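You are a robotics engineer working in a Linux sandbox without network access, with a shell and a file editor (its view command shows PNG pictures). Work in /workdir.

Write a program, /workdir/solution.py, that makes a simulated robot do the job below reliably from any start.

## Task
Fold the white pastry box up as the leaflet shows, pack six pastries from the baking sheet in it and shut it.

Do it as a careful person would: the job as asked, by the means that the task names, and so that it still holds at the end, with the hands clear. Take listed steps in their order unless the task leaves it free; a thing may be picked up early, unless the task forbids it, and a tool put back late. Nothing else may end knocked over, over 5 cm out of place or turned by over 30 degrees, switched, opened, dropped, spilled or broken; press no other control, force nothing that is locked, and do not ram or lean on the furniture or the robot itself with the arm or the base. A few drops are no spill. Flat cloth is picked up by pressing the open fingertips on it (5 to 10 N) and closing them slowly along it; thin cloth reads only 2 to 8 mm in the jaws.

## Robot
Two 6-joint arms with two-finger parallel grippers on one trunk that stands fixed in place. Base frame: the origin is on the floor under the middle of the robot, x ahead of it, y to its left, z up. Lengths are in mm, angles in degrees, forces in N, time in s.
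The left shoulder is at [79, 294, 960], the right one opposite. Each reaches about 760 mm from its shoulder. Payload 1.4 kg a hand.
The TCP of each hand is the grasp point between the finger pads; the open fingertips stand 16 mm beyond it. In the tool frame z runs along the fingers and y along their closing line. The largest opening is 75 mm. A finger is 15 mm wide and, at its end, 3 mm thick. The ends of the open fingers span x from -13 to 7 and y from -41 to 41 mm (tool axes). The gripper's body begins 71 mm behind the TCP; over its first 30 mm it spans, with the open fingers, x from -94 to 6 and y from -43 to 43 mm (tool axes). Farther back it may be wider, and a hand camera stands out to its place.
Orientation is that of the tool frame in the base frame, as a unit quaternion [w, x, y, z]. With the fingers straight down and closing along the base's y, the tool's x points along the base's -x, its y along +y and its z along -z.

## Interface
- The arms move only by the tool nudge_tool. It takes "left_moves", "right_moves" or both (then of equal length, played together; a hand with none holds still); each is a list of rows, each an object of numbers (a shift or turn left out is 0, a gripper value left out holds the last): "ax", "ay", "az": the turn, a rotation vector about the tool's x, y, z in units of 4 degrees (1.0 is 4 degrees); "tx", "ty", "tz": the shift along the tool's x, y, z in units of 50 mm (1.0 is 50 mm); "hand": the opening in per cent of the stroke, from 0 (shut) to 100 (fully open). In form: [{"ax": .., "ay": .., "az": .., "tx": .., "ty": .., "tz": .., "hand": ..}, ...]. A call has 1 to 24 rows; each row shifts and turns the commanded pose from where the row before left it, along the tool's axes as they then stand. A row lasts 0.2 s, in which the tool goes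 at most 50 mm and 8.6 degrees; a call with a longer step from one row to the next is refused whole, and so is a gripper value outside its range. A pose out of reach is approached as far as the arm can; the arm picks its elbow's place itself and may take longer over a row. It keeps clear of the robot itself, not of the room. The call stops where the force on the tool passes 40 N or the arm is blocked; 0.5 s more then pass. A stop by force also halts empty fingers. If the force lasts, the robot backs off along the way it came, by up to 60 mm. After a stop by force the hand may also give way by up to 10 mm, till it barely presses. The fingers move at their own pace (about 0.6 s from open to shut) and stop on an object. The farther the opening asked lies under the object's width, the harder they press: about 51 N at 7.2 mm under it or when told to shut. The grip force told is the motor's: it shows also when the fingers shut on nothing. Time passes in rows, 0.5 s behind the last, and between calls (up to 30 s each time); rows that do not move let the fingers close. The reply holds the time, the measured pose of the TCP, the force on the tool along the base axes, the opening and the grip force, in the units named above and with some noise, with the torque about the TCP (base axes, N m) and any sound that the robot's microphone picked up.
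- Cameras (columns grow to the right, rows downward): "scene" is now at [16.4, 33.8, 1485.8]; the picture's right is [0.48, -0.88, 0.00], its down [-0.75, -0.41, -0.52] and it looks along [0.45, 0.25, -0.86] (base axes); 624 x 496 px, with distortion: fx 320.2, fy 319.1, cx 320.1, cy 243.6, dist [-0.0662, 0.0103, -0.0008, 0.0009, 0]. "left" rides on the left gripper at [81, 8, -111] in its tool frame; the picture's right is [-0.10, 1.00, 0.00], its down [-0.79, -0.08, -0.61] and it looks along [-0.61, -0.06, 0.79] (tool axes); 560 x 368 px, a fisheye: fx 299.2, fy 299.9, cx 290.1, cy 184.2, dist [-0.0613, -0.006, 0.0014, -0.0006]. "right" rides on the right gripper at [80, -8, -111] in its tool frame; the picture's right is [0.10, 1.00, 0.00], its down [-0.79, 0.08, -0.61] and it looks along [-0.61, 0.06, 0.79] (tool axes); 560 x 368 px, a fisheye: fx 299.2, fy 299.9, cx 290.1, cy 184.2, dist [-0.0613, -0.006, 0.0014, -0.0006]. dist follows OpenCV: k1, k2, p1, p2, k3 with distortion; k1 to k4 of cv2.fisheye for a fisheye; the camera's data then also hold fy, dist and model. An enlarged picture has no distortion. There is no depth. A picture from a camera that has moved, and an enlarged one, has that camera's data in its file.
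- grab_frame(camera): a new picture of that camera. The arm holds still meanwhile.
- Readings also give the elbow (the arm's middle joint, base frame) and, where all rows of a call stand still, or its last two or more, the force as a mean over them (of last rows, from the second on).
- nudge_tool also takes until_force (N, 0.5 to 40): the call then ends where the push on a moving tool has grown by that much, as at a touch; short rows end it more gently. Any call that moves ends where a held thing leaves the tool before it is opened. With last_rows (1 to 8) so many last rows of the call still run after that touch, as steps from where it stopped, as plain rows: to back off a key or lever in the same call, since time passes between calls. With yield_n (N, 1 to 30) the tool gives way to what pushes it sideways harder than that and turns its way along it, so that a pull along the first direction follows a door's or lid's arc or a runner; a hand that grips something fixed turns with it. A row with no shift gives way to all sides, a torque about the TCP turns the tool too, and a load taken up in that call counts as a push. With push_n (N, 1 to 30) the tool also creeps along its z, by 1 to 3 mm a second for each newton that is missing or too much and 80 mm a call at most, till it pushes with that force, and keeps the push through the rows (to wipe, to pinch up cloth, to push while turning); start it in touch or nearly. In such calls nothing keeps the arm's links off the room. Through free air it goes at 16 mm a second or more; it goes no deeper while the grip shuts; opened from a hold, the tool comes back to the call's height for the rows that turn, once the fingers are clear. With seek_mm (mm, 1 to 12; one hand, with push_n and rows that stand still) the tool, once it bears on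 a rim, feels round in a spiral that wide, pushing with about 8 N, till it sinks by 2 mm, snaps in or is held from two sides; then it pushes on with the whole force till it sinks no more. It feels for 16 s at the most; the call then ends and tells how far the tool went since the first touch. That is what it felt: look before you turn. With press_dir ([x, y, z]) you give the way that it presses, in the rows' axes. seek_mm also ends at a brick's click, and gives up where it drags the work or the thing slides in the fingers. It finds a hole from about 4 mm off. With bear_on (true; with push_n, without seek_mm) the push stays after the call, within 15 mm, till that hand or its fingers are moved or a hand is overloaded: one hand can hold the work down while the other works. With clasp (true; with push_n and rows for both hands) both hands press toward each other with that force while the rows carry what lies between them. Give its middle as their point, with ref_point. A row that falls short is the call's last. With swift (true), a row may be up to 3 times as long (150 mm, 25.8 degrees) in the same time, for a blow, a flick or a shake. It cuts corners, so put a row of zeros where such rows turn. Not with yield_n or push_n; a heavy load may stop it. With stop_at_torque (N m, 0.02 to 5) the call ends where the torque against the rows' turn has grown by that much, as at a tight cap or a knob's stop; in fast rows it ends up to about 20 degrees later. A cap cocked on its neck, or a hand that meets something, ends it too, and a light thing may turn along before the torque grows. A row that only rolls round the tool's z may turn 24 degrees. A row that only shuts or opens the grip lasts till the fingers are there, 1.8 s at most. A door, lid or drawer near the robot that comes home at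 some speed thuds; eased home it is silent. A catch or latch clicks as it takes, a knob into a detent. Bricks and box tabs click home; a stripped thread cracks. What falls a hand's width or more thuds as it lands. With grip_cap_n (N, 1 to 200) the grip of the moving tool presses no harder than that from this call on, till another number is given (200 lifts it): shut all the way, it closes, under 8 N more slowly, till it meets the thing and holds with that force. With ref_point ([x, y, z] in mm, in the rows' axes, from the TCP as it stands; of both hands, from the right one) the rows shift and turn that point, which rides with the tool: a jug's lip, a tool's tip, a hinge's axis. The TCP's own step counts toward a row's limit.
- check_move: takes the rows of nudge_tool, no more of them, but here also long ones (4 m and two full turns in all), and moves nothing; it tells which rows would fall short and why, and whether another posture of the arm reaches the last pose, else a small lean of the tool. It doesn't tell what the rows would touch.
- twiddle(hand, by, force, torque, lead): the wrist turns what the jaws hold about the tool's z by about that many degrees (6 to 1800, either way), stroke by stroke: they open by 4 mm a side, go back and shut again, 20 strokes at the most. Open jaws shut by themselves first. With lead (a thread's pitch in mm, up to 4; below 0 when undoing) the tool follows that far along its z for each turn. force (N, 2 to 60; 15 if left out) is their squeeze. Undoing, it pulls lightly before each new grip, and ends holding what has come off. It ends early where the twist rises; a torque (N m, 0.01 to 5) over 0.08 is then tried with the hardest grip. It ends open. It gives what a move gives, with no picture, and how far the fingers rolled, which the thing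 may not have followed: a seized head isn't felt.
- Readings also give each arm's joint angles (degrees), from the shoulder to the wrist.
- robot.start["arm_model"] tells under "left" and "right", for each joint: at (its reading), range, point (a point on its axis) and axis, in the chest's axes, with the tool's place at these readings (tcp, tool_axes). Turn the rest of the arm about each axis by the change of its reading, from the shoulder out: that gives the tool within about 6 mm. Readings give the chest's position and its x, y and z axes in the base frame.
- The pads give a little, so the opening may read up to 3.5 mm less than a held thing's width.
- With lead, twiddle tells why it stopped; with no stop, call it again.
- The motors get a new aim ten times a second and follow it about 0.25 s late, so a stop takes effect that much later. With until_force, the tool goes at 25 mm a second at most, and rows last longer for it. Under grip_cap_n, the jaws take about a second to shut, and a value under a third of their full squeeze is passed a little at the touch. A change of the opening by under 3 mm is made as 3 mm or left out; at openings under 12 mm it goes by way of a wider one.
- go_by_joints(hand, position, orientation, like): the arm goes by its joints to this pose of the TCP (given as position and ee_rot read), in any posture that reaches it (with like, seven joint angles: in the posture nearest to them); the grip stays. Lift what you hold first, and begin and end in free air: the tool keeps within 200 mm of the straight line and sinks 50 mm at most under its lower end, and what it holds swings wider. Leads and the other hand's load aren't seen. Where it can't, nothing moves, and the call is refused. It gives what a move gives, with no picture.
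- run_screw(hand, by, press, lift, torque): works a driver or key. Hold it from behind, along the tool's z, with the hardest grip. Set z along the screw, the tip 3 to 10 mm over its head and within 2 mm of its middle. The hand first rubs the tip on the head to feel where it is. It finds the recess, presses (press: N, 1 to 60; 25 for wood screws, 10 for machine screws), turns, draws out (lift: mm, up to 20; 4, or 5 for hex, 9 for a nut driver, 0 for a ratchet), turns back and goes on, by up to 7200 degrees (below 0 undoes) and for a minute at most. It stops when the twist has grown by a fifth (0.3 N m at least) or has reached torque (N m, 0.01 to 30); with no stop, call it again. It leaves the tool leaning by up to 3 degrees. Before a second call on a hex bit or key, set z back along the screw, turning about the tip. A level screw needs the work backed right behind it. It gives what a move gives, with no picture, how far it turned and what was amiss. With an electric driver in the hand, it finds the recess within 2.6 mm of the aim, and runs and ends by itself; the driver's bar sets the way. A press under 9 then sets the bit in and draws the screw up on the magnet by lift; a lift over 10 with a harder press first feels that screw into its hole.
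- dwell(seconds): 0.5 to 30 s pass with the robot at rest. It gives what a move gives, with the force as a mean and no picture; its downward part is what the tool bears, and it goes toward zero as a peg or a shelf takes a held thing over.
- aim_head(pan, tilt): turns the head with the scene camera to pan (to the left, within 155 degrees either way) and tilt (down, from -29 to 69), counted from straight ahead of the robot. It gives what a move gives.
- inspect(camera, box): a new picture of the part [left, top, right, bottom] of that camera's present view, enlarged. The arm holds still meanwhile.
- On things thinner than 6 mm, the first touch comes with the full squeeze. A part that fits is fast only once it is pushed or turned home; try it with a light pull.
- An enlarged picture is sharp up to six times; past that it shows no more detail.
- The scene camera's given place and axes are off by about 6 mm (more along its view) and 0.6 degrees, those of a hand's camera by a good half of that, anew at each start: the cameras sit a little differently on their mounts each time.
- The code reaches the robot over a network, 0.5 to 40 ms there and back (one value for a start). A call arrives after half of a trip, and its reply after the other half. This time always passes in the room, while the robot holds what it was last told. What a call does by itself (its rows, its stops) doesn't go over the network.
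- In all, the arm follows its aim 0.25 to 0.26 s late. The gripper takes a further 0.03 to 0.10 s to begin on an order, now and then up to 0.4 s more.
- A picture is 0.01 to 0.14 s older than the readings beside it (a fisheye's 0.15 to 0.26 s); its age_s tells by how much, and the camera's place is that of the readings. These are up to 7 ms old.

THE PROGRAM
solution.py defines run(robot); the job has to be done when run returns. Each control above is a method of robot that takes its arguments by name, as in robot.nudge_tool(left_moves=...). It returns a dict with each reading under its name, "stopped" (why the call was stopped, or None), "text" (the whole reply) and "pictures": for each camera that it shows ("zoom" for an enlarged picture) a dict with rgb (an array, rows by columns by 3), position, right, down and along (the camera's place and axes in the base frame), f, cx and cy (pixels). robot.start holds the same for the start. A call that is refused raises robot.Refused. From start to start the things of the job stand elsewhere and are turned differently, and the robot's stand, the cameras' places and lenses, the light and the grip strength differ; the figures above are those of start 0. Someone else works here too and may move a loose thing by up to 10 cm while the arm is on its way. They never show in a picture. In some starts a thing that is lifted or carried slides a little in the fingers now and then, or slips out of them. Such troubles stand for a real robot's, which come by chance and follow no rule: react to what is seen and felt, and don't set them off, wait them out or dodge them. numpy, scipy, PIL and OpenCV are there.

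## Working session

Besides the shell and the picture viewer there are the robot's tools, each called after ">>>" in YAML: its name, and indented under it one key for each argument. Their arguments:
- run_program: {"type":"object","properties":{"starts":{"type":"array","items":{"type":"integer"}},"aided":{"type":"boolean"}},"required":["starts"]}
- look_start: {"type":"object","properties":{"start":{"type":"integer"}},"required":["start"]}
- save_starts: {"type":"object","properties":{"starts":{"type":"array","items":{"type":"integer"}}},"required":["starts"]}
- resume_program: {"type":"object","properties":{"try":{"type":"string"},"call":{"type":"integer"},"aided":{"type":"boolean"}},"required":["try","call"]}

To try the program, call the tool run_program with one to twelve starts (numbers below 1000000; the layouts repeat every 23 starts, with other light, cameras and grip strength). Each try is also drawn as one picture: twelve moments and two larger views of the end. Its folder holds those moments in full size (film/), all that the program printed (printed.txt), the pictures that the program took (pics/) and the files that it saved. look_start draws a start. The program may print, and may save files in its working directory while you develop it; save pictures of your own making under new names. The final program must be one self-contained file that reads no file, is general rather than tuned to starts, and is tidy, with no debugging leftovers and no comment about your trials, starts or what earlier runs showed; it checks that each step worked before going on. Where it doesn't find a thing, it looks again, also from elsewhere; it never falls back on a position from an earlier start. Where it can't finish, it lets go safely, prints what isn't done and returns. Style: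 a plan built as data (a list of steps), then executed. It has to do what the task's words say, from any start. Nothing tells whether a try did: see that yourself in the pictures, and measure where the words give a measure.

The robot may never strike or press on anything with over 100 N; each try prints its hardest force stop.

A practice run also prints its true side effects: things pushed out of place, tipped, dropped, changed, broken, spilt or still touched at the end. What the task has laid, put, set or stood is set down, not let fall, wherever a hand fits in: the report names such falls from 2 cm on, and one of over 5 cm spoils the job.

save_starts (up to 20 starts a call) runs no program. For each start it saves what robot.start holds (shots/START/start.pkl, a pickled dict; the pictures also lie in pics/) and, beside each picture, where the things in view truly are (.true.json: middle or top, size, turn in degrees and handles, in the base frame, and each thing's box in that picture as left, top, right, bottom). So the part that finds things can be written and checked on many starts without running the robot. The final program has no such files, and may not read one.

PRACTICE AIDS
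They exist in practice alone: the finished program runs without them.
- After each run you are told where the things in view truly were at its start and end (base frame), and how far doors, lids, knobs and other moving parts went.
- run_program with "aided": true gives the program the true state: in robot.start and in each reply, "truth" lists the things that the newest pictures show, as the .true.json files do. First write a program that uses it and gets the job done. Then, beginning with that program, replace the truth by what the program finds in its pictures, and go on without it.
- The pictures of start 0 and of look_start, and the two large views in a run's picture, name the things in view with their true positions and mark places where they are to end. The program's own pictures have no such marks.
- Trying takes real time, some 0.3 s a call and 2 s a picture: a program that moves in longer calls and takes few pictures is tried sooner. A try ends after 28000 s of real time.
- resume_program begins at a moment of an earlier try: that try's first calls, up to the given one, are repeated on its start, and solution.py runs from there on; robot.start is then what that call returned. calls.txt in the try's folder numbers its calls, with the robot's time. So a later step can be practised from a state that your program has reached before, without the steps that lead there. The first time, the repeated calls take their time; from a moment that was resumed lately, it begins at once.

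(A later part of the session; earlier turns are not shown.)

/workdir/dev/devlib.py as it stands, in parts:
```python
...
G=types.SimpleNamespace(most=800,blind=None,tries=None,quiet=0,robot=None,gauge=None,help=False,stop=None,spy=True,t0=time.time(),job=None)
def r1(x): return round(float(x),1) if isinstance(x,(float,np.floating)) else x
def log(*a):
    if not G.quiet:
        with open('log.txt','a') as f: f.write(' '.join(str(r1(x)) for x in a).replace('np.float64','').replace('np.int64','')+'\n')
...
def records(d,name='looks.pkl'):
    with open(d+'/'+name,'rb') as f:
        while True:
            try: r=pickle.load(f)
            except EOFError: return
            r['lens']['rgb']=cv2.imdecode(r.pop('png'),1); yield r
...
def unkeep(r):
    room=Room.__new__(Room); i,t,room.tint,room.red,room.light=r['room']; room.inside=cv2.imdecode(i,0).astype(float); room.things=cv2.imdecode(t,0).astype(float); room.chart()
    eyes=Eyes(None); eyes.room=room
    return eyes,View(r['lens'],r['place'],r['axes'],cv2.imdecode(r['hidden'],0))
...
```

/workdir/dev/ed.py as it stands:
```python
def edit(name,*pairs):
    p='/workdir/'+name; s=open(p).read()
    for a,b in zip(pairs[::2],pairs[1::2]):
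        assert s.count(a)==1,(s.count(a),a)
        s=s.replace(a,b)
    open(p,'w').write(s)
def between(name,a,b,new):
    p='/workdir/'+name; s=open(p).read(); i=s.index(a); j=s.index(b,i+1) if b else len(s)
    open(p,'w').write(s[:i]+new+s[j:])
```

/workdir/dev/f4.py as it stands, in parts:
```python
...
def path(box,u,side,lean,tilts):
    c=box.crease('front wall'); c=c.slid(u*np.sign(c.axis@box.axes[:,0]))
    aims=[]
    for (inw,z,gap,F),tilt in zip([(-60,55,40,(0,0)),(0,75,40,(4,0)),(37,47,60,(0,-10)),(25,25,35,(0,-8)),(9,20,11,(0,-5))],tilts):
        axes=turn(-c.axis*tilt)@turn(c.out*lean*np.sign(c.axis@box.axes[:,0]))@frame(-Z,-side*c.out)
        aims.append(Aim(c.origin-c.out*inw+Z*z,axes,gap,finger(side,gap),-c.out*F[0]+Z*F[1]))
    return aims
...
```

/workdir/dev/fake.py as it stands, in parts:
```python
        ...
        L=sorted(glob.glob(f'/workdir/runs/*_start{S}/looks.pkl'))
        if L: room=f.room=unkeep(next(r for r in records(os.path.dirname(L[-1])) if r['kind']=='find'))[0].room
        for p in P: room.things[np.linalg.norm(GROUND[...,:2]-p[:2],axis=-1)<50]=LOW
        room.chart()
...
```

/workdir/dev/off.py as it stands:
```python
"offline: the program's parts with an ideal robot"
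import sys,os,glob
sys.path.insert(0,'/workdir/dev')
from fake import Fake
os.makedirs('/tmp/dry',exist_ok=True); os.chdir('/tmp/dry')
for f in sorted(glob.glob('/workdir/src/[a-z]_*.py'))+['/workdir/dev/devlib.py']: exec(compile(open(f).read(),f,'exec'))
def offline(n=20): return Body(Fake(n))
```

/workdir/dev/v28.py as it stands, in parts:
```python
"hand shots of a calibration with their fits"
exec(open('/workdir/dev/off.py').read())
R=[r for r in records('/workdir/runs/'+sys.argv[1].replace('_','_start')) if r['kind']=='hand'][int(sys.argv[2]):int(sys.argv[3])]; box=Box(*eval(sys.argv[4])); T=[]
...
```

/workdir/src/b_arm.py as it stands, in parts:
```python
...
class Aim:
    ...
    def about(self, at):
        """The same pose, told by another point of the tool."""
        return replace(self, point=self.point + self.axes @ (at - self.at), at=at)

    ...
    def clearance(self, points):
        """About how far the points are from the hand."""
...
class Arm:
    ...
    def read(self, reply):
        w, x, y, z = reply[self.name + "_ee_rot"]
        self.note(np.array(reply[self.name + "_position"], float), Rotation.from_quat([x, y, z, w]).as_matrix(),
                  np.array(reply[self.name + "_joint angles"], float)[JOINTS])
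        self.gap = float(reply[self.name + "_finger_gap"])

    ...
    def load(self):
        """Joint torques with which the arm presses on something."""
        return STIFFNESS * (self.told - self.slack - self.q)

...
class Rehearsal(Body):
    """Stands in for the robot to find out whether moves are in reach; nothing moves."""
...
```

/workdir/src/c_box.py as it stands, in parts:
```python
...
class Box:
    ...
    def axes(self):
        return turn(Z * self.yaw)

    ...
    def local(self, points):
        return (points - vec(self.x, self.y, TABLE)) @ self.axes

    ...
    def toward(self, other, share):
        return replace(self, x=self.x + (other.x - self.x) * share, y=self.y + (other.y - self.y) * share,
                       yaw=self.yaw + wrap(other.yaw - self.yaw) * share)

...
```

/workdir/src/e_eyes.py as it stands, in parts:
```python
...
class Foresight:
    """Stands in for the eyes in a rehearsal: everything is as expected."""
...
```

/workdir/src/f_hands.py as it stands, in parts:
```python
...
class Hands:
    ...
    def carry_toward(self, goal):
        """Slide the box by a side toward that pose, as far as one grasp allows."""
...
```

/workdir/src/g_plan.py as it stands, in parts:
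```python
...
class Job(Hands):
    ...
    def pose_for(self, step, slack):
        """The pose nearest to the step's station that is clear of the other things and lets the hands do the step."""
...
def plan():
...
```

```bash
cd /workdir; python3 - <<'EOF'
exec(open('/workdir/dev/ed.py').read())
edit('dev/fake.py',"""        if L: room=f.room=unkeep(next(r for r in records(os.path.dirname(L[-1])) if r['kind']=='find'))[0].room
""","""        for l in L[::-1]:
            r=next((r for r in records(os.path.dirname(l)) if r['kind']=='find' and r['n']<120),None)
            if r: room=f.room=unkeep(r)[0].room; break
""")
EOF
cat /tmp/dry3/log.txt | head -8 | cut -c1-150; cp /tmp/dry3/room.png /tmp/m.png; python3 -c "
import cv2; a=cv2.imread('/tmp/m.png'); b=cv2.imread('/workdir/shots/3/pics/000_scene.png'); a=cv2.resize(a,None,fx=496/a.shape[0],fy=496/a.shape[0]); import numpy as np; cv2.imwrite('/tmp/m.png',np.hstack([a,b]))"
export OMP_NUM_THREADS=1; (nohup python3 dev/fake.py 0 1 2 4 5 6 7 8 9 10 > /tmp/f1.txt 2>&1 &) ; (nohup python3 dev/fake.py 12 13 14 15 16 18 19 20 21 22 > /tmp/f2.txt 2>&1 &)
```

```text
== 0 find the flat blank (call 0)
[20 60s] [463. 219.  22.] leeway -45.0
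== 1 prise a side up (call 20)
  pose [463. 219.  22.] here margin 13.3 of 1
  lever ((-50.0), -1) 0.0 gap 42.6 exp 51.6 [ 0.1  0.6 -4. ]
[29 80s] [463. 219.  22.] leeway -45.0
  pose [463. 219.  22.] here margin 2.0 of 1
FAILED prise a side up there is no place for the box at which the hands can do this
```

View /tmp/m.png

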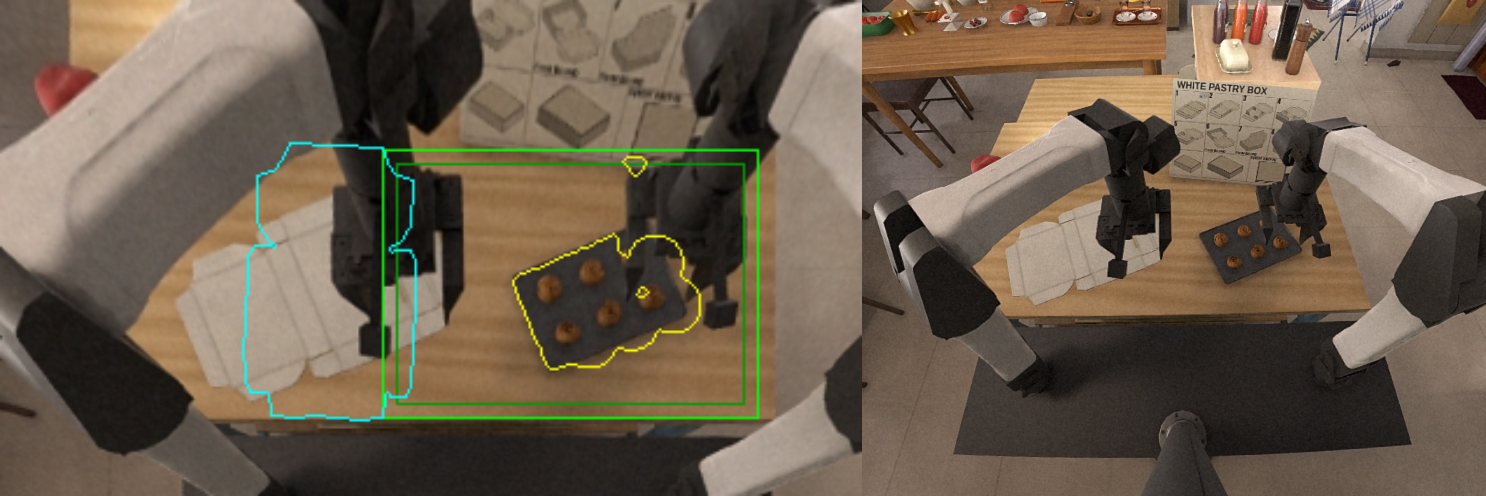

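```bash
cd /workdir; pkill -f dev/fake.py; dev/mk 'G.help=False; G.most=1300'
```

```text
built
```

>>> run_program:
  starts: [1,3,4,11]
  aided: true

```text
start 1: the program ran to its end; ended at 1233 s after 688 calls; force stops 0; side effects: none; picture: runs/069_start1/film.png
truly, at the start (base frame, mm): white pastry box middle [489.0, 294.0, 741.0], turned -13.0 degrees; pastry middle [357.0, -210.0, 753.0], turned 128.0 degrees; white pastry box inside top [490.0, 296.0, 743.0], turned -13.0 degrees; pastry middle [360.0, -132.0, 753.0], turned -116.0 degrees; pastry middle [441.0, -57.0, 753.0], turned -66.0 degrees; pastry middle [363.0, -54.0, 753.0], turned 152.0 degrees; pastry middle [438.0, -135.0, 753.0], turned 122.0 degrees; pastry middle [435.0, -213.0, 753.0], turned -139.0 degrees; white pastry box left front ear middle [347.0, 224.0, 741.0], turned to -0.0 degrees (shut 90.0, open 0.0); white pastry box inner wall middle [456.0, 150.0, 741.0], turned to 0.0 degrees (shut 90.0, open 0.0); white pastry box wall top middle [462.0, 174.0, 741.0], turned to -0.0 degrees (shut 90.0, open 0.0); white pastry box front wall middle [467.0, 198.0, 741.0], turned to -0.0 degrees (shut 90.0, open 0.0); white pastry box left side middle [369.0, 322.0, 741.0], turned to 0.0 degrees (shut 90.0, open 0.0); baking sheet middle [399.0, -134.0, 744.0], turned -92.0 degrees; white pastry box right front ear middle [587.0, 169.0, 741.0], turned to -0.0 degrees (shut 90.0, open 0.0); white pastry box left back ear middle [391.0, 417.0, 741.0], turned to 0.0 degrees (shut 90.0, open 0.0)
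truly, at the end (base frame, mm): white pastry box middle [613.0, 51.0, 749.0], turned 71.0 degrees; pastry middle [357.0, -210.0, 753.0], turned 128.0 degrees; white pastry box inside top [611.0, 52.0, 751.0], turned 71.0 degrees; pastry middle [360.0, -132.0, 753.0], turned -116.0 degrees; pastry middle [441.0, -57.0, 753.0], turned -66.0 degrees; pastry middle [363.0, -54.0, 753.0], turned 152.0 degrees; pastry middle [438.0, -135.0, 753.0], turned 122.0 degrees; pastry middle [435.0, -213.0, 753.0], turned -139.0 degrees; white pastry box right lid wing middle [485.0, 197.0, 816.0], turned to 91.4 degrees (shut 90.0, open 0.0); white pastry box lid flap middle [390.0, 127.0, 855.0], turned to 59.7 degrees (shut 90.0, open 0.0)
truly, parts that move: white pastry box left front ear turns from 90 (shut) to 0 (open) degrees: -0 at the start, -37.8 to 150.5 on the way, 89.5 at the end; white pastry box inner wall turns from 90 (shut) to 0 (open) degrees: 0 at the start, 0 to 108.4 on the way, 99 at the end; white pastry box wall top turns from 90 (shut) to 0 (open) degrees: -0 at the start, -0 to 98.4 on the way, 79.9 at the end; white pastry box front wall turns from 90 (shut) to 0 (open) degrees: -0 at the start, -2.6 to 90.8 on the way, 89.4 at the end; white pastry box left side turns from 90 (shut) to 0 (open) degrees: 0 at the start, 0 to 150.5 on the way, 89.7 at the end; white pastry box right front ear turns from 90 (shut) to 0 (open) degrees: -0 at the start, -39.6 to 148.8 on the way, 89.6 at the end; white pastry box left back ear turns from 90 (shut) to 0 (open) degrees: 0 at the start, -38.4 to 151.4 on the way, 89.7 at the end; white pastry box left lid wing turns from 90 (shut) to 0 (open) degrees: 0 at the start, 0 to 158.9 on the way, 92.3 at the end
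pack six pastries: the box has been moved
pack six pastries: the box is not to be seen
pack six pastries: the box is not to be seen
pack six pastries: the box is not to be seen
pack six pastries: the box is not to be seen
pack six pastries: the box is not to be seen
pack six pastries: the box is not to be seen
pack six pastries: the box is not to be seen
pack six pastries: the box is not to be seen
pack six pastries: the box is not to be seen
pack six pastries: the box is not to be seen
pack six pastries: the box is not to be seen
pack six pastries: the box is not to be seen
pack six pastries: the box is not to be seen
pack six pastries: the box is not to be seen
pack six pastries: the box is not to be seen
pack six pastries: the box is not to be seen
Not done: pack six pastries

start 3: the program ran to its end; ended at 1279 s after 749 calls; force stops 0; side effects: bake roll was dropped, not set down; pastry was let fall 6 cm into its place; picture: runs/069_start3/film.png
truly, at the start (base frame, mm): white pastry box middle [463.0, 219.0, 741.0], turned 22.0 degrees; pastry middle [366.0, -154.0, 753.0], turned 177.0 degrees; white pastry box inside top [463.0, 220.0, 743.0], turned 22.0 degrees; pastry middle [468.0, -196.0, 753.0], turned 147.0 degrees; pastry middle [396.0, -226.0, 753.0], turned -91.0 degrees; pastry middle [498.0, -268.0, 753.0], turned -114.0 degrees; pastry middle [426.0, -298.0, 753.0], turned 153.0 degrees; pastry middle [438.0, -124.0, 753.0], turned -41.0 degrees; baking sheet middle [432.0, -211.0, 744.0], turned -67.0 degrees; white pastry box left front ear middle [388.0, 79.0, 741.0], turned to -0.0 degrees (shut 90.0, open 0.0); white pastry box left side middle [350.0, 171.0, 741.0], turned to 0.0 degrees (shut 90.0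, open 0.0); white pastry box left back ear middle [313.0, 262.0, 741.0], turned to 0.0 degrees (shut 90.0, open 0.0); white pastry box front wall middle [501.0, 128.0, 741.0], turned to -0.0 degrees (shut 90.0, open 0.0); white pastry box wall top middle [511.0, 105.0, 741.0], turned to -0.0 degrees (shut 90.0, open 0.0); white pastry box inner wall middle [520.0, 82.0, 741.0], turned to 0.0 degrees (shut 90.0, open 0.0); white pastry box left lid wing middle [285.0, 355.0, 741.0], turned to 0.0 degrees (shut 90.0, open 0.0)
truly, at the end (base frame, mm): white pastry box middle [369.0, 176.0, 741.0], turned 16.0 degrees; pastry middle [406.0, 219.0, 752.0], turned 61.0 degrees; white pastry box inside top [368.0, 178.0, 743.0], turned 16.0 degrees; pastry middle [357.0, 212.0, 752.0], turned -166.0 degrees; pastry middle [305.0, 194.0, 752.0], turned -10.0 degrees; pastry middle [481.0, 104.0, 749.0], turned -158.0 degrees; pastry middle [426.0, -298.0, 753.0], turned 153.0 degrees; pastry middle [498.0, -268.0, 753.0], turned -114.0 degrees; white pastry box lid flap middle [310.0, 385.0, 878.0], turned to 55.4 degrees (shut 90.0, open 0.0); white pastry box lid middle [324.0, 334.0, 815.0], turned to -0.5 degrees (shut 90.0, open 0.0); white pastry box right lid wing middle [419.0, 352.0, 830.0], turned to 92.2 degrees (shut 90.0, open 0.0); white pastry box left lid wing middle [233.0, 300.0, 830.0], turned to 90.9 degrees (shut 90.0, open 0.0); white pastry box back wall middle [343.0, 266.0, 756.0], turned to 40.4 degrees (shut 90.0, open 0.0); white pastry box right back ear middle [424.0, 268.0, 764.0], turned to 89.1 degrees (shut 90.0, open 0.0); white pastry box left back ear middle [274.0, 226.0, 764.0], turned to 87.9 degrees (shut 90.0, open 0.0); baking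 sheet middle [432.0, -211.0, 744.0], turned -67.0 degrees
truly, parts that move: white pastry box left front ear turns from 90 (shut) to 0 (open) degrees: -0 at the start, -34.6 to 150.2 on the way, 89.5 at the end; white pastry box left side turns from 90 (shut) to 0 (open) degrees: 0 at the start, 0 to 149.7 on the way, 88.4 at the end; white pastry box left back ear turns from 90 (shut) to 0 (open) degrees: 0 at the start, -35.2 to 147.8 on the way, 87.9 at the end; white pastry box front wall turns from 90 (shut) to 0 (open) degrees: -0 at the start, -2.1 to 90.8 on the way, 89.5 at the end; white pastry box wall top turns from 90 (shut) to 0 (open) degrees: -0 at the start, -0 to 98 on the way, 76.7 at the end; white pastry box inner wall turns from 90 (shut) to 0 (open) degrees: 0 at the start, 0 to 110.5 on the way, 102.1 at the end; white pastry box left lid wing turns from 90 (shut) to 0 (open) degrees: 0 at the start, 0 to 157.2 on the way, 90.9 at the end; white pastry box lid flap turns from 90 (shut) to 0 (open) degrees: 0 at the start, 0 to 100.8 on the way, 55.4 at the end
prise a side up: a move was stopped in row 7 (left hand): the held thing left the tool; the commanded pose is now the measured one
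pack six pastries: a move was stopped in row 16 (right hand): the held thing left the tool; the commanded pose is now the measured one
pack six pastries: the fingers missed the pastry
pack six pastries: the pastry is no longer there
pack six pastries: the pastry is no longer there
pack six pastries: the pastry is no longer there
pack six pastries: the pastry is no longer there
pack six pastries: the pastry is no longer there
pack six pastries: the pastry is no longer there
pack six pastries: the pastry is no longer there
pack six pastries: the pastry is no longer there
pack six pastries: the pastry is no longer there
pack six pastries: the pastry is no longer there
pack six pastries: the pastry is no longer there
Not done: pack six pastries

start 4: the program ran to its end; ended at 1243 s after 728 calls; force stops 0; side effects: bake box on the floor; bake roll on the floor; bake roll on the floor; bake roll on the floor; bake sheet was pushed out of place; picture: runs/069_start4/film.png
truly, at the start (base frame, mm): white pastry box middle [400.0, 278.0, 741.0], turned -105.0 degrees; pastry middle [364.0, -101.0, 753.0], turned 64.0 degrees; white pastry box inside top [402.0, 277.0, 743.0], turned -105.0 degrees; pastry middle [535.0, -67.0, 753.0], turned -102.0 degrees; pastry middle [487.0, -5.0, 753.0], turned -8.0 degrees; pastry middle [412.0, -163.0, 753.0], turned -78.0 degrees; pastry middle [474.0, -115.0, 753.0], turned 14.0 degrees; pastry middle [426.0, -53.0, 753.0], turned -108.0 degrees; white pastry box right side middle [368.0, 159.0, 741.0], turned to 0.0 degrees (shut 90.0, open 0.0); white pastry box right front ear middle [271.0, 185.0, 741.0], turned to -0.0 degrees (shut 90.0, open 0.0); white pastry box front wall middle [305.0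, 303.0, 741.0], turned to -0.0 degrees (shut 90.0, open 0.0); white pastry box wall top middle [281.0, 310.0, 741.0], turned to -0.0 degrees (shut 90.0, open 0.0); white pastry box right back ear middle [463.0, 134.0, 741.0], turned to 0.0 degrees (shut 90.0, open 0.0); white pastry box inner wall middle [257.0, 316.0, 741.0], turned to 0.0 degrees (shut 90.0, open 0.0); white pastry box back wall middle [495.0, 253.0, 741.0], turned to -0.0 degrees (shut 90.0, open 0.0); white pastry box left side middle [432.0, 397.0, 741.0], turned to 0.0 degrees (shut 90.0, open 0.0)
truly, at the end (base frame, mm): white pastry box middle [295.0, 421.0, 86.0], turned -13.0 degrees; pastry middle [63.0, 1271.0, 22.0], turned 116.0 degrees; pastry middle [-18.0, 1276.0, 22.0], turned -65.0 degrees; pastry middle [225.0, 1276.0, 22.0], turned 90.0 degrees; pastry middle [242.0, 461.0, 31.0], turned -115.0 degrees; baking sheet middle [436.0, -236.0, 744.0], turned 14.0 degrees
truly, parts that move: white pastry box right side turns from 90 (shut) to 0 (open) degrees: 0 at the start, 0 to 148.4 on the way, 88.4 at the end; white pastry box right front ear turns from 90 (shut) to 0 (open) degrees: -0 at the start, -29.1 to 150.5 on the way, 89.5 at the end; white pastry box front wall turns from 90 (shut) to 0 (open) degrees: -0 at the start, -1.5 to 90.7 on the way, 89.5 at the end; white pastry box wall top turns from 90 (shut) to 0 (open) degrees: -0 at the start, -0.1 to 98.2 on the way, 76.8 at the end; white pastry box right back ear turns from 90 (shut) to 0 (open) degrees: 0 at the start, -29.8 to 150.2 on the way, 89.1 at the end; white pastry box inner wall turns from 90 (shut) to 0 (open) degrees: 0 at the start, 0 to 109.9 on the way, 102 at the end; white pastry box back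 wall turns from 90 (shut) to 0 (open) degrees: -0 at the start, -1.1 to 48.1 on the way, 3.3 at the end; white pastry box left side turns from 90 (shut) to 0 (open) degrees: 0 at the start, 0 to 149.3 on the way, 91.8 at the end
fold the right back ear in: the fingers missed the card
fold the left back ear in: the fingers missed the card
shut the lid: the box has been moved
shut the lid: the box is not to be seen
shut the lid: the box is not to be seen
shut the lid: the box is not to be seen
shut the lid: the box is not to be seen
shut the lid: the box is not to be seen
Not done: shut the lid

start 11: the program ran to its end; ended at 1312 s after 759 calls; force stops 0; side effects: bake roll broken; bake box lid is still touched; picture: runs/069_start11/film.png
truly, at the start (base frame, mm): white pastry box middle [518.0, 181.0, 741.0], turned 147.0 degrees; pastry middle [442.0, -256.0, 753.0], turned 3.0 degrees; white pastry box inside top [517.0, 179.0, 743.0], turned 147.0 degrees; pastry middle [553.0, -390.0, 753.0], turned -163.0 degrees; pastry middle [411.0, -327.0, 753.0], turned -139.0 degrees; pastry middle [514.0, -287.0, 753.0], turned -170.0 degrees; pastry middle [482.0, -359.0, 753.0], turned -48.0 degrees; pastry middle [585.0, -319.0, 753.0], turned -70.0 degrees; white pastry box right lid wing middle [317.0, 80.0, 741.0], turned to 0.0 degrees (shut 90.0, open 0.0); white pastry box lid flap middle [365.0, -54.0, 741.0], turned to 0.0 degrees (shut 90.0, open 0.0); white pastry box lid middle [414.0, 20.0, 741.0], turned to 0.0 degrees (shut 90.0, open 0.0); white pastry box right back ear middle [361.0, 166.0, 741.0], turned to 0.0 degrees (shut 90.0, open 0.0); white pastry box back wall middle [464.0, 98.0, 741.0], turned to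 -0.0 degrees (shut 90.0, open 0.0); white pastry box left lid wing middle [507.0, -44.0, 741.0], turned to 0.0 degrees (shut 90.0, open 0.0); white pastry box right side middle [414.0, 248.0, 741.0], turned to 0.0 degrees (shut 90.0, open 0.0); white pastry box left back ear middle [568.0, 32.0, 741.0], turned to 0.0 degrees (shut 90.0, open 0.0)
truly, at the end (base frame, mm): white pastry box middle [377.0, -151.0, 741.0], turned 33.0 degrees; pastry middle [408.0, -86.0, 752.0], turned 68.0 degrees; white pastry box inside top [376.0, -149.0, 743.0], turned 33.0 degrees; pastry middle [357.0, -118.0, 752.0], turned -97.0 degrees; pastry middle [306.0, -149.0, 752.0], turned -14.0 degrees; pastry middle [436.0, -141.0, 752.0], turned -36.0 degrees; pastry middle [388.0, -172.0, 752.0], turned 22.0 degrees; pastry middle [344.0, -198.0, 752.0], turned -77.0 degrees; white pastry box left front ear middle [354.0, -253.0, 764.0], turned to 89.5 degrees (shut 90.0, open 0.0); baking sheet middle [511.0, -345.0, 744.0], turned -24.0 degrees; white pastry box left side middle [291.0, -206.0, 763.0], turned to 88.5 degrees (shut 90.0, open 0.0); white pastry box wall top middle [417.0, -212.0, 785.0], turned to 78.4 degrees (shut 90.0, open 0.0); white pastry box front wall middle [419.0, -215.0, 763.0], turned to 89.4 degrees (shut 90.0, open 0.0); white pastry box inner wall middle [415.0, -209.0, 765.0], turned to 100.4 degrees (shut 90.0, open 0.0); white pastry box left back ear middle [271.0, -130.0, 764.0], turned to 85.6 degrees (shut 90.0, open 0.0); white pastry box right front ear middle [480.0, -171.0, 764.0], turned to 89.5 degrees (shut 90.0, open 0.0)
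truly, parts that move: white pastry box right lid wing turns from 90 (shut) to 0 (open) degrees: 0 at the start, 0 to 158.1 on the way, 92.4 at the end; white pastry box lid flap turns from 90 (shut) to 0 (open) degrees: 0 at the start, 0 to 101.6 on the way, 61.5 at the end; white pastry box lid turns from 90 (shut) to 0 (open) degrees: 0 at the start, -2.8 to 14.3 on the way, -2.8 at the end; white pastry box right back ear turns from 90 (shut) to 0 (open) degrees: 0 at the start, -34.8 to 148.5 on the way, 88.2 at the end; white pastry box back wall turns from 90 (shut) to 0 (open) degrees: -0 at the start, -1.1 to 48.3 on the way, 17 at the end; white pastry box left lid wing turns from 90 (shut) to 0 (open) degrees: 0 at the start, 0 to 158.7 on the way, 92.1 at the end; white pastry box right side turns from 90 (shut) to 0 (open) degrees: 0 at the start, 0 to 149.8 on the way, 88.5 at the end; white pastry box left back ear turns from 90 (shut) to 0 (open) degrees: 0 at the start, -34.4 to 144.2 on the way, 85.6 at the end
pack six pastries: the fingers missed the pastry
pack six pastries: a move was stopped in row 15 (right hand): the held thing left the tool; the commanded pose is now the measured one
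shut the lid: the box has been moved
shut the lid: the box is not to be seen
shut the lid: the box is not to be seen
shut the lid: the box is not to be seen
shut the lid: the box is not to be seen
shut the lid: the box is not to be seen
Not done: shut the lid
```

```bash
cd /workdir; cat > dev/sum <<'EOF'
#!/bin/bash
# sum RUN : the notable lines of each start
for d in /workdir/runs/$1_start*; do echo "--- $(basename $d): $(grep '^== ' $d/log.txt | awk '{printf "%s:%s ", $2, $NF}' | tr -d ')')"; grep -h "FAILED\|BLIND\|WRONG\|DONE\|Error\|^end\|SHORT" $d/log.txt | cut -c1-${W:-140} | uniq -c | head -${N:-14}; done
EOF
chmod +x dev/sum; dev/sum 069
```

```text
--- 069_start1: 0:0 1:46 2:99 3:99 4:138 5:168 6:183 7:218 8:242 9:264 10:301 11:329 12:398 13:427 14:455 15:485 16:514 17:564 
      1 FAILED pack six pastries the box has been moved
     16 BLIND pack six pastries the box is not to be seen
      1 NOT DONE pack six pastries
      1 end 1051s real 2644s
--- 069_start11: 0:0 1:48 2:88 3:128 4:128 5:158 6:173 7:208 8:232 9:254 10:277 11:306 12:380 13:409 14:437 15:467 16:496 17:546 18:708 
      1 FAILED pack six pastries the fingers missed the pastry
      1 FAILED pack six pastries a move was stopped in row 15 (right hand): the held thing left the tool; the commanded pose is now the measured one
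      1 FAILED shut the lid the box has been moved
      5 BLIND shut the lid the box is not to be seen
      1 NOT DONE shut the lid
      1 end 1256s real 2863s
--- 069_start3: 0:0 1:49 2:88 3:88 4:140 5:170 6:185 7:220 8:243 9:264 10:286 11:315 12:386 13:415 14:443 15:472 16:501 17:539 
      1 FAILED prise a side up a move was stopped in row 7 (left hand): the held thing left the tool; the commanded pose is now the measured one
      1 FAILED pack six pastries a move was stopped in row 16 (right hand): the held thing left the tool; the commanded pose is now the measured one
      1 FAILED pack six pastries the fingers missed the pastry
     11 FAILED pack six pastries the pastry is no longer there
      1 NOT DONE pack six pastries
      1 end 1279s real 2581s
--- 069_start4: 0:0 1:50 2:76 3:102 4:102 5:132 6:147 7:192 8:215 9:253 10:288 11:316 12:389 13:418 14:446 15:476 16:505 17:556 18:684 
      1 [147 252s] q341/402 [ 391.5  288.1 -103.8] rs=88 rfe=-14 rbe=-14 | err [ 0.1  0.1 -0.2] ls+15 WRONG rfe=-14 ls=74 lfe=-14 lbe=-15
      1 FAILED fold the right back ear in the fingers missed the card
      1 [171 286s] q283/331 [406.8 259.7 -12.3] ls=70 | err [ 0.5 -0.5 -0.1] ls-18 WRONG rbe=-14 ls=88 lbe=-14
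      1 [192 337s] q283/330 [407.5 259.8 -12.5] rs=88 rbe=89 | err [ 0.4 -0.7  0.1] ls-18 WRONG rbe=90 ls=88 lbe=-14
      1 [215 395s] q300/347 [408.3 260.9 -12.5] rs=88 rfe=91 | err [ 0.8 -0.7 -0.1] ls-18 WRONG rbe=89 ls=88 lbe=-14
      1 FAILED fold the left back ear in the fingers missed the card
      1 [232 425s] q327/422 [408.  260.8 -12.5] ls=80 lbe=2 | err [ 0.5 -0.8 -0. ] lbe+16 ls+9 WRONG rbe=89 ls=71 lbe=-14
      1 FAILED shut the lid the box has been moved
      5 BLIND shut the lid the box is not to be seen
      1 NOT DONE shut the lid
      1 end 1188s real 2547s
```

```bash
cd /workdir; for s in 1 4 11; do echo "=== $s"; W=150 dev/lg 069_$s 16 18 | grep -v "^ *\(at\|hand sees\|grip\|pinch\|lost\|raised\)\|BLIND" | tail -n 32; done
```

```text
=== 1
== 16 stand the back wall up (call 514)
 pose [425. 240. 27.] margin 12.0 of 1
 take ('left side', 43.1, -1, 42, 0=14.0), 89)
[527 965s] q366/384 [409.3 256.6 0.1] ls=89 | err [-0.2 0.9 -0.2] 
 pose [425. 240. 27.] margin 12.0 of 1
 take ('right side', 43.1, -1, 0, 0=14.0), 89)
[540 986s] q331/381 [429.9 237.9 26.9] rs=88 | err [-0.1 0.9 -0.1] 
 pose [429.9 237.9 26.9] here margin 15.0 of 1
[564 1029s] q334/379 [430.1 236.8 26.3] bw=45 l=0 lf=59 | err [-0.6 0.8 -0.1] 
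== 17 pack six pastries (call 564)
 pose [370. 170. 15.] margin 9.1 of 1
 take ('left side', 43.1, 1, 0, 0=14.0), 89)
 glance (2, 97) None true [ 172.8 -177.4 47.4 38. -0.4]
FAILED pack six pastries the box has been moved
NOT DONE pack six pastries
end 1051s real 2644s
=== 4
 pastry left 15 0 -40 8.3 [482.6 9.1 753.5] [58. 36. 12.3]
 set 35.4 [-3.9 -0.1 -3.7] [-0.6 0.3 2.4]
[589 1032s] q295/378 [371.4 171.6 16. ] | err [ 0.2 -0.3 -0.2] 
 pose [371.4 171.6 16. ] here margin 15.0 of 1
 pastry left 15 0 20 8.3 [421.3 -43.4 753.5] [-0. 36. 12.3]
 set 34.8 [-2. -0.6 -0.9] [-0.7 0.3 3.1]
[608 1060s] q333/378 [371.5 171.7 16. ] | err [ 0.3 -0.3 -0.2] 
 pose [371.5 171.7 16. ] here margin 10.5 of 1
 pastry left 15 0 65 6.9 [360.3 -90.6 753.5] [-58. 36. 12.3]
 set 37.7 [-2.5 0.1 -3.1] [-0.2 0.5 4.3]
[627 1088s] q329/378 [371.4 171.7 16. ] | err [ 0.2 -0.2 -0.2] 
 pose [371.4 171.7 16. ] here margin 15.0 of 1
 pastry left 32 0 20 6.9 [530.6 -52.3 753.5] [ 58. -24. 12.3]
 set 37.4 [-3. 1.1 -2.4] [-0.7 0.4 1.7]
[646 1116s] q331/378 [371.3 171.7 16. ] | err [ 0.1 -0.2 -0.2] 
 pose [371.3 171.7 16. ] here margin 14.0 of 1
 pastry left 32 0 20 6.9 [ 471.4 -100.4 753.5] [ -0. -24. 12.3]
 set 36.8 [-0.5 -0.6 -2.1] [-0.9 0.4 2.2]
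[665 1144s] q322/378 [371.4 171.7 16.1] | err [ 0.1 -0.2 -0.2] 
 pose [371.4 171.7 16.1] here margin 15.0 of 1
 pastry right 15 0 -40 5.5 [ 412.3 -151.4 753.5] [-58. -24. 12.3]
 set 37.1 [-1.4 -0.6 1.5] [ 0. 0.1 -0.4]
[684 1173s] q319/378 [371.2 171.6 16.1] | err [-0. -0.3 -0.2] 
== 18 shut the lid (call 684)
 pose [425. 240. 27.] margin 8.5 of 1
 take ('left side', 43.1, 1, 0, 0=14.0), 89)
 glance (1, 78) None true [-205.3 -254.4 -39.6 15.1 -2.5]
FAILED shut the lid the box has been moved
SOUND ['heard: thud, thud, thud']
SOUND ['heard: thud, thud']
NOT DONE shut the lid
end 1188s real 2547s
=== 11
 pastry right 15 0 40 6.0 [ 417.6 -321.9 753.5] [-58. 36. 12.3]
 set 37.4 [-0.6 0.2 1.1] [ 0.2 -0.1 -0.2]
[619 1109s] q251/311 [372.3 140.7 15.3] | err [-0.1 0.1 0.4] 
 pose [372.3 140.7 15.3] here margin 15.0 of 1
 pastry right 32 0 -40 6.0 [ 593.2 -309. 753.5] [ 58. -24. 12.3]
 set 37.2 [-1.9 0.8 0.1] [ 0.4 0.1 -0.3]
[638 1138s] q249/311 [372.4 140.6 15.3] | err [-0.1 0. 0.4] 
 pose [372.4 140.6 15.3] here margin 13.7 of 1
 pastry right 15 0 0 6.0 [ 492. -350.9 753.5] [ 0. -24. 12.3]
FAILED pack six pastries the fingers missed the pastry
[652 1156s] q251/311 [372.3 140.6 15.3] | err [-0.1 0.1 0.4] 
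 pose [372.3 140.6 15.3] here margin 13.7 of 1
 pastry right 15 0 0 6.0 [ 520.1 -286.2 753.5] [ 0. -24. 12.3]
 set 36.9 [-1.6 0.8 0.7] [-0.2 -0.1 0.2]
[672 1185s] q249/311 [372.4 140.6 15.3] | err [-0. 0. 0.4] 
 pose [372.4 140.6 15.3] here margin 15.0 of 1
 pastry right 15 0 -40 6.0 [ 561.7 -381.4 753.5] [-58. -24. 12.3]
FAILED pack six pastries a move was stopped in row 15 (right hand): the held thing left the tool; the commanded pose is now the measured one
 reset right False [ 0. 0.3 -0.4 0.2 -0.1 -0.1]
[689 1213s] q251/311 [372.4 140.7 15.3] | err [-0.1 0.2 0.4] 
 pose [372.4 140.7 15.3] here margin 15.0 of 1
 pastry left 15 0 40 7.0 [423.1 1.6 753.5] [-58. -24. 12.3]
 reset left False [-0. 0. 0. -0. 0. -0.]
 set 36.1 [-1.3 1.8 1.4] [-0.1 -0.2 -0.2]
[708 1241s] q248/311 [372.4 140.6 15.3] | err [-0. 0. 0.4] 
== 18 shut the lid (call 708)
 pose [425. 240. 27.] margin 8.5 of 1
 take ('left side', 43.1, 1, 0, 0=14.0), 89)
 glance (4, 51) None true [ 6.7 -285.9 18.7 16.3 -2.8]
FAILED shut the lid the box has been moved
NOT DONE shut the lid
end 1256s real 2863s
```

```bash
cd /workdir; cat > dev/v31.py <<'EOF'
"dense clearance of the travels in a step, from a checkpoint"
exec(open('/workdir/dev/off.py').read())
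G.quiet=1
d='/workdir/runs/'+sys.argv[1].replace('_','_start'); n=int(sys.argv[2])
job=pickle.load(open(f'{d}/ck_{n}.pkl','rb'))[0]; step=plan()[n]; box=job.box
job.body=Rehearsal(job.body); job.eyes=Foresight(job.eyes.room); job.left,job.right=job.body.arms
old=Rehearsal.move
def move(s,paths,**k):
    if k.get('pace')==45 and s is job.body:
        for arm,path in paths.items():
            last=arm.aim
            for a in path:
                a=a if a.gap is not None else replace(a,gap=last.gap)
                c=min(last.about(a.at).toward(a,t).clearance(s.things) for t in np.linspace(0,1,8))
                print(arm.name,box.local(a.point),'clear at',r1(a.clearance(s.things)),'on the way',r1(c),'z',a.axes[:,2]@box.axes*10,'x',a.axes[:,0]@box.axes*10); last=a
    return old(s,paths,**k)
Rehearsal.move=move
job.carry_toward(job.pose_for(step,step.slack))
EOF
python3 dev/v31.py 069_4 18;  python3 dev/v31.py 069_1 17
```

```text
left [ 33.9 315.3 184.7] clear at 73.3 on the way 73.3 z [ 2.3  0.4 -9.7] x [-9.6 -1.4 -2.3]
left [ 42.8 271.8 169.7] clear at 37.2 on the way 37.2 z [ 2.1  0.1 -9.8] x [-9.8  0.5 -2.1]
left [ 44.8 228.  170.9] clear at 13.4 on the way 13.1 z [ 1.8 -0.2 -9.8] x [-9.6  2.3 -1.8]
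left [ 39.9 184.9 140.4] clear at 13.8 on the way 0.9 z [ 1.5 -0.4 -9.9] x [-9.   4.1 -1.6]
left [ 28.5 143.9 126.2] clear at 27.7 on the way 13.8 z [ 1.2 -0.5 -9.9] x [-8.1  5.8 -1.3]
left [ 11.  105.8 112.3] clear at 36.0 on the way 27.7 z [ 1.  -0.5 -9.9] x [-6.9  7.2 -1. ]
left [-11.7  71.8  98.8] clear at 44.7 on the way 36.0 z [  0.7  -0.5 -10. ] x [-5.4  8.4 -0.8]
left [-38.9  42.5  85.7] clear at 39.5 on the way 39.5 z [  0.5  -0.4 -10. ] x [-3.7  9.3 -0.5]
left [-69.5  18.5  73.1] clear at 27.3 on the way 27.3 z [  0.3  -0.2 -10. ] x [-1.9  9.8 -0.2]
left [-102.7    0.    75. ] clear at 16.5 on the way 16.5 z [  0.2   0.  -10. ] x [-0. 10.  0.]Traceback (most recent call last):
  File "/workdir/dev/v31.py", line 18, in <module>
    job.carry_toward(job.pose_for(step,step.slack))
                     ~~~~~~~~~~~~^^^^^^^^^^^^^^^^^
  File "/workdir/src/g_plan.py", line 94, in pose_for
    tried.append((self.rehearse(step.action, step.arguments, pose) + 3 * (pose is box), pose))
                  ~~~~~~~~~~~~~^^^^^^^^^^^^^^^^^^^^^^^^^^^^^^^^^^^
  File "/workdir/dev/devlib.py", line 67, in <lambda>
    old=getattr(cls,name); setattr(cls,"raw_"+name,old); setattr(cls,name,lambda s,*a,**k:f(old,s,*a,**k))
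                                                                                          ~^^^^^^^^^^^^^^
  File "/workdir/dev/devlib.py", line 72, in _
    try: return old(s,*a)
                ~~~^^^^^^
  File "/workdir/src/g_plan.py", line 78, in rehearse
    action(job, *arguments)
    ~~~~~~^^^^^^^^^^^^^^^^^
  File "/workdir/src/g_plan.py", line 63, in pack_one
    self.move_pastry(source, target)
    ~~~~~~~~~~~~~~~~^^^^^^^^^^^^^^^^
  File "/workdir/src/f_hands.py", line 490, in move_pastry
    log('    grip', arm.gap, self.body.reply[arm.name + '_gripper_force'])  #D
                             ~~~~~~~~~~~~~~~^^^^^^^^^^^^^^^^^^^^^^^^^^^^^
KeyError: 'left_gripper_force'
```

```bash
cd /workdir; wc -l src/*.py; ls runs | tail -8; cat src/a_base.py
```

```text
    67 src/a_base.py
   469 src/b_arm.py
   206 src/c_box.py
   355 src/d_see.py
   264 src/e_eyes.py
   650 src/f_hands.py
   190 src/g_plan.py
  2201 total
065_start12
066_start20
067_start20
068_start20
069_start1
069_start11
069_start3
069_start4
"""Fold the white pastry box up, pack six pastries in it and shut it.

Lengths are in mm, angles in degrees, forces in N. The box frame has u toward the box's right side,
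v toward its lid and w up from the table, with the origin under the middle of its base.
"""
from contextlib import suppress
from copy import copy
from dataclasses import dataclass, field, replace
from itertools import product

import cv2
import numpy as np
from scipy.optimize import least_squares
from scipy.spatial import ConvexHull, cKDTree
from scipy.spatial.transform import Rotation

X, Y, Z = np.eye(3)


class Failed(Exception):
    """A step cannot be done or did not work."""


class OutOfReach(Failed):
    """A hand cannot get where it is needed."""


class Stopped(Failed):
    """The robot ended a move early."""


def vec(*values):
    return np.array(values, float)


def unit(a):
    return a / np.linalg.norm(a, axis=-1, keepdims=True)


def turn(rotvec):
    return cv2.Rodrigues(np.radians(np.asarray(rotvec, float)))[0]


def turn_of(matrix):
    return np.degrees(Rotation.from_matrix(matrix).as_rotvec())


def wrap(angle):
    return (angle + 180) % 360 - 180


def cross(a, b):
    a, b = np.asarray(a), np.asarray(b)
    return a[..., [1, 2, 0]] * b[..., [2, 0, 1]] - a[..., [2, 0, 1]] * b[..., [1, 2, 0]]


def frame(along, closing):
    """Tool axes with the fingers along one direction, closing as near to the other as can be."""
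    z = unit(along)
    x = unit(cross(closing, z))
    return np.column_stack([x, cross(z, x), z])


def downward(heading=0.0, pitch=0.0, lean=0.0):
    """Tool axes: fingers down, closing across the heading, pointing ahead by pitch and to the left by lean."""
    return turn(Z * heading) @ turn(X * lean) @ turn(-Y * pitch) @ np.diag([-1.0, 1.0, -1.0])
```

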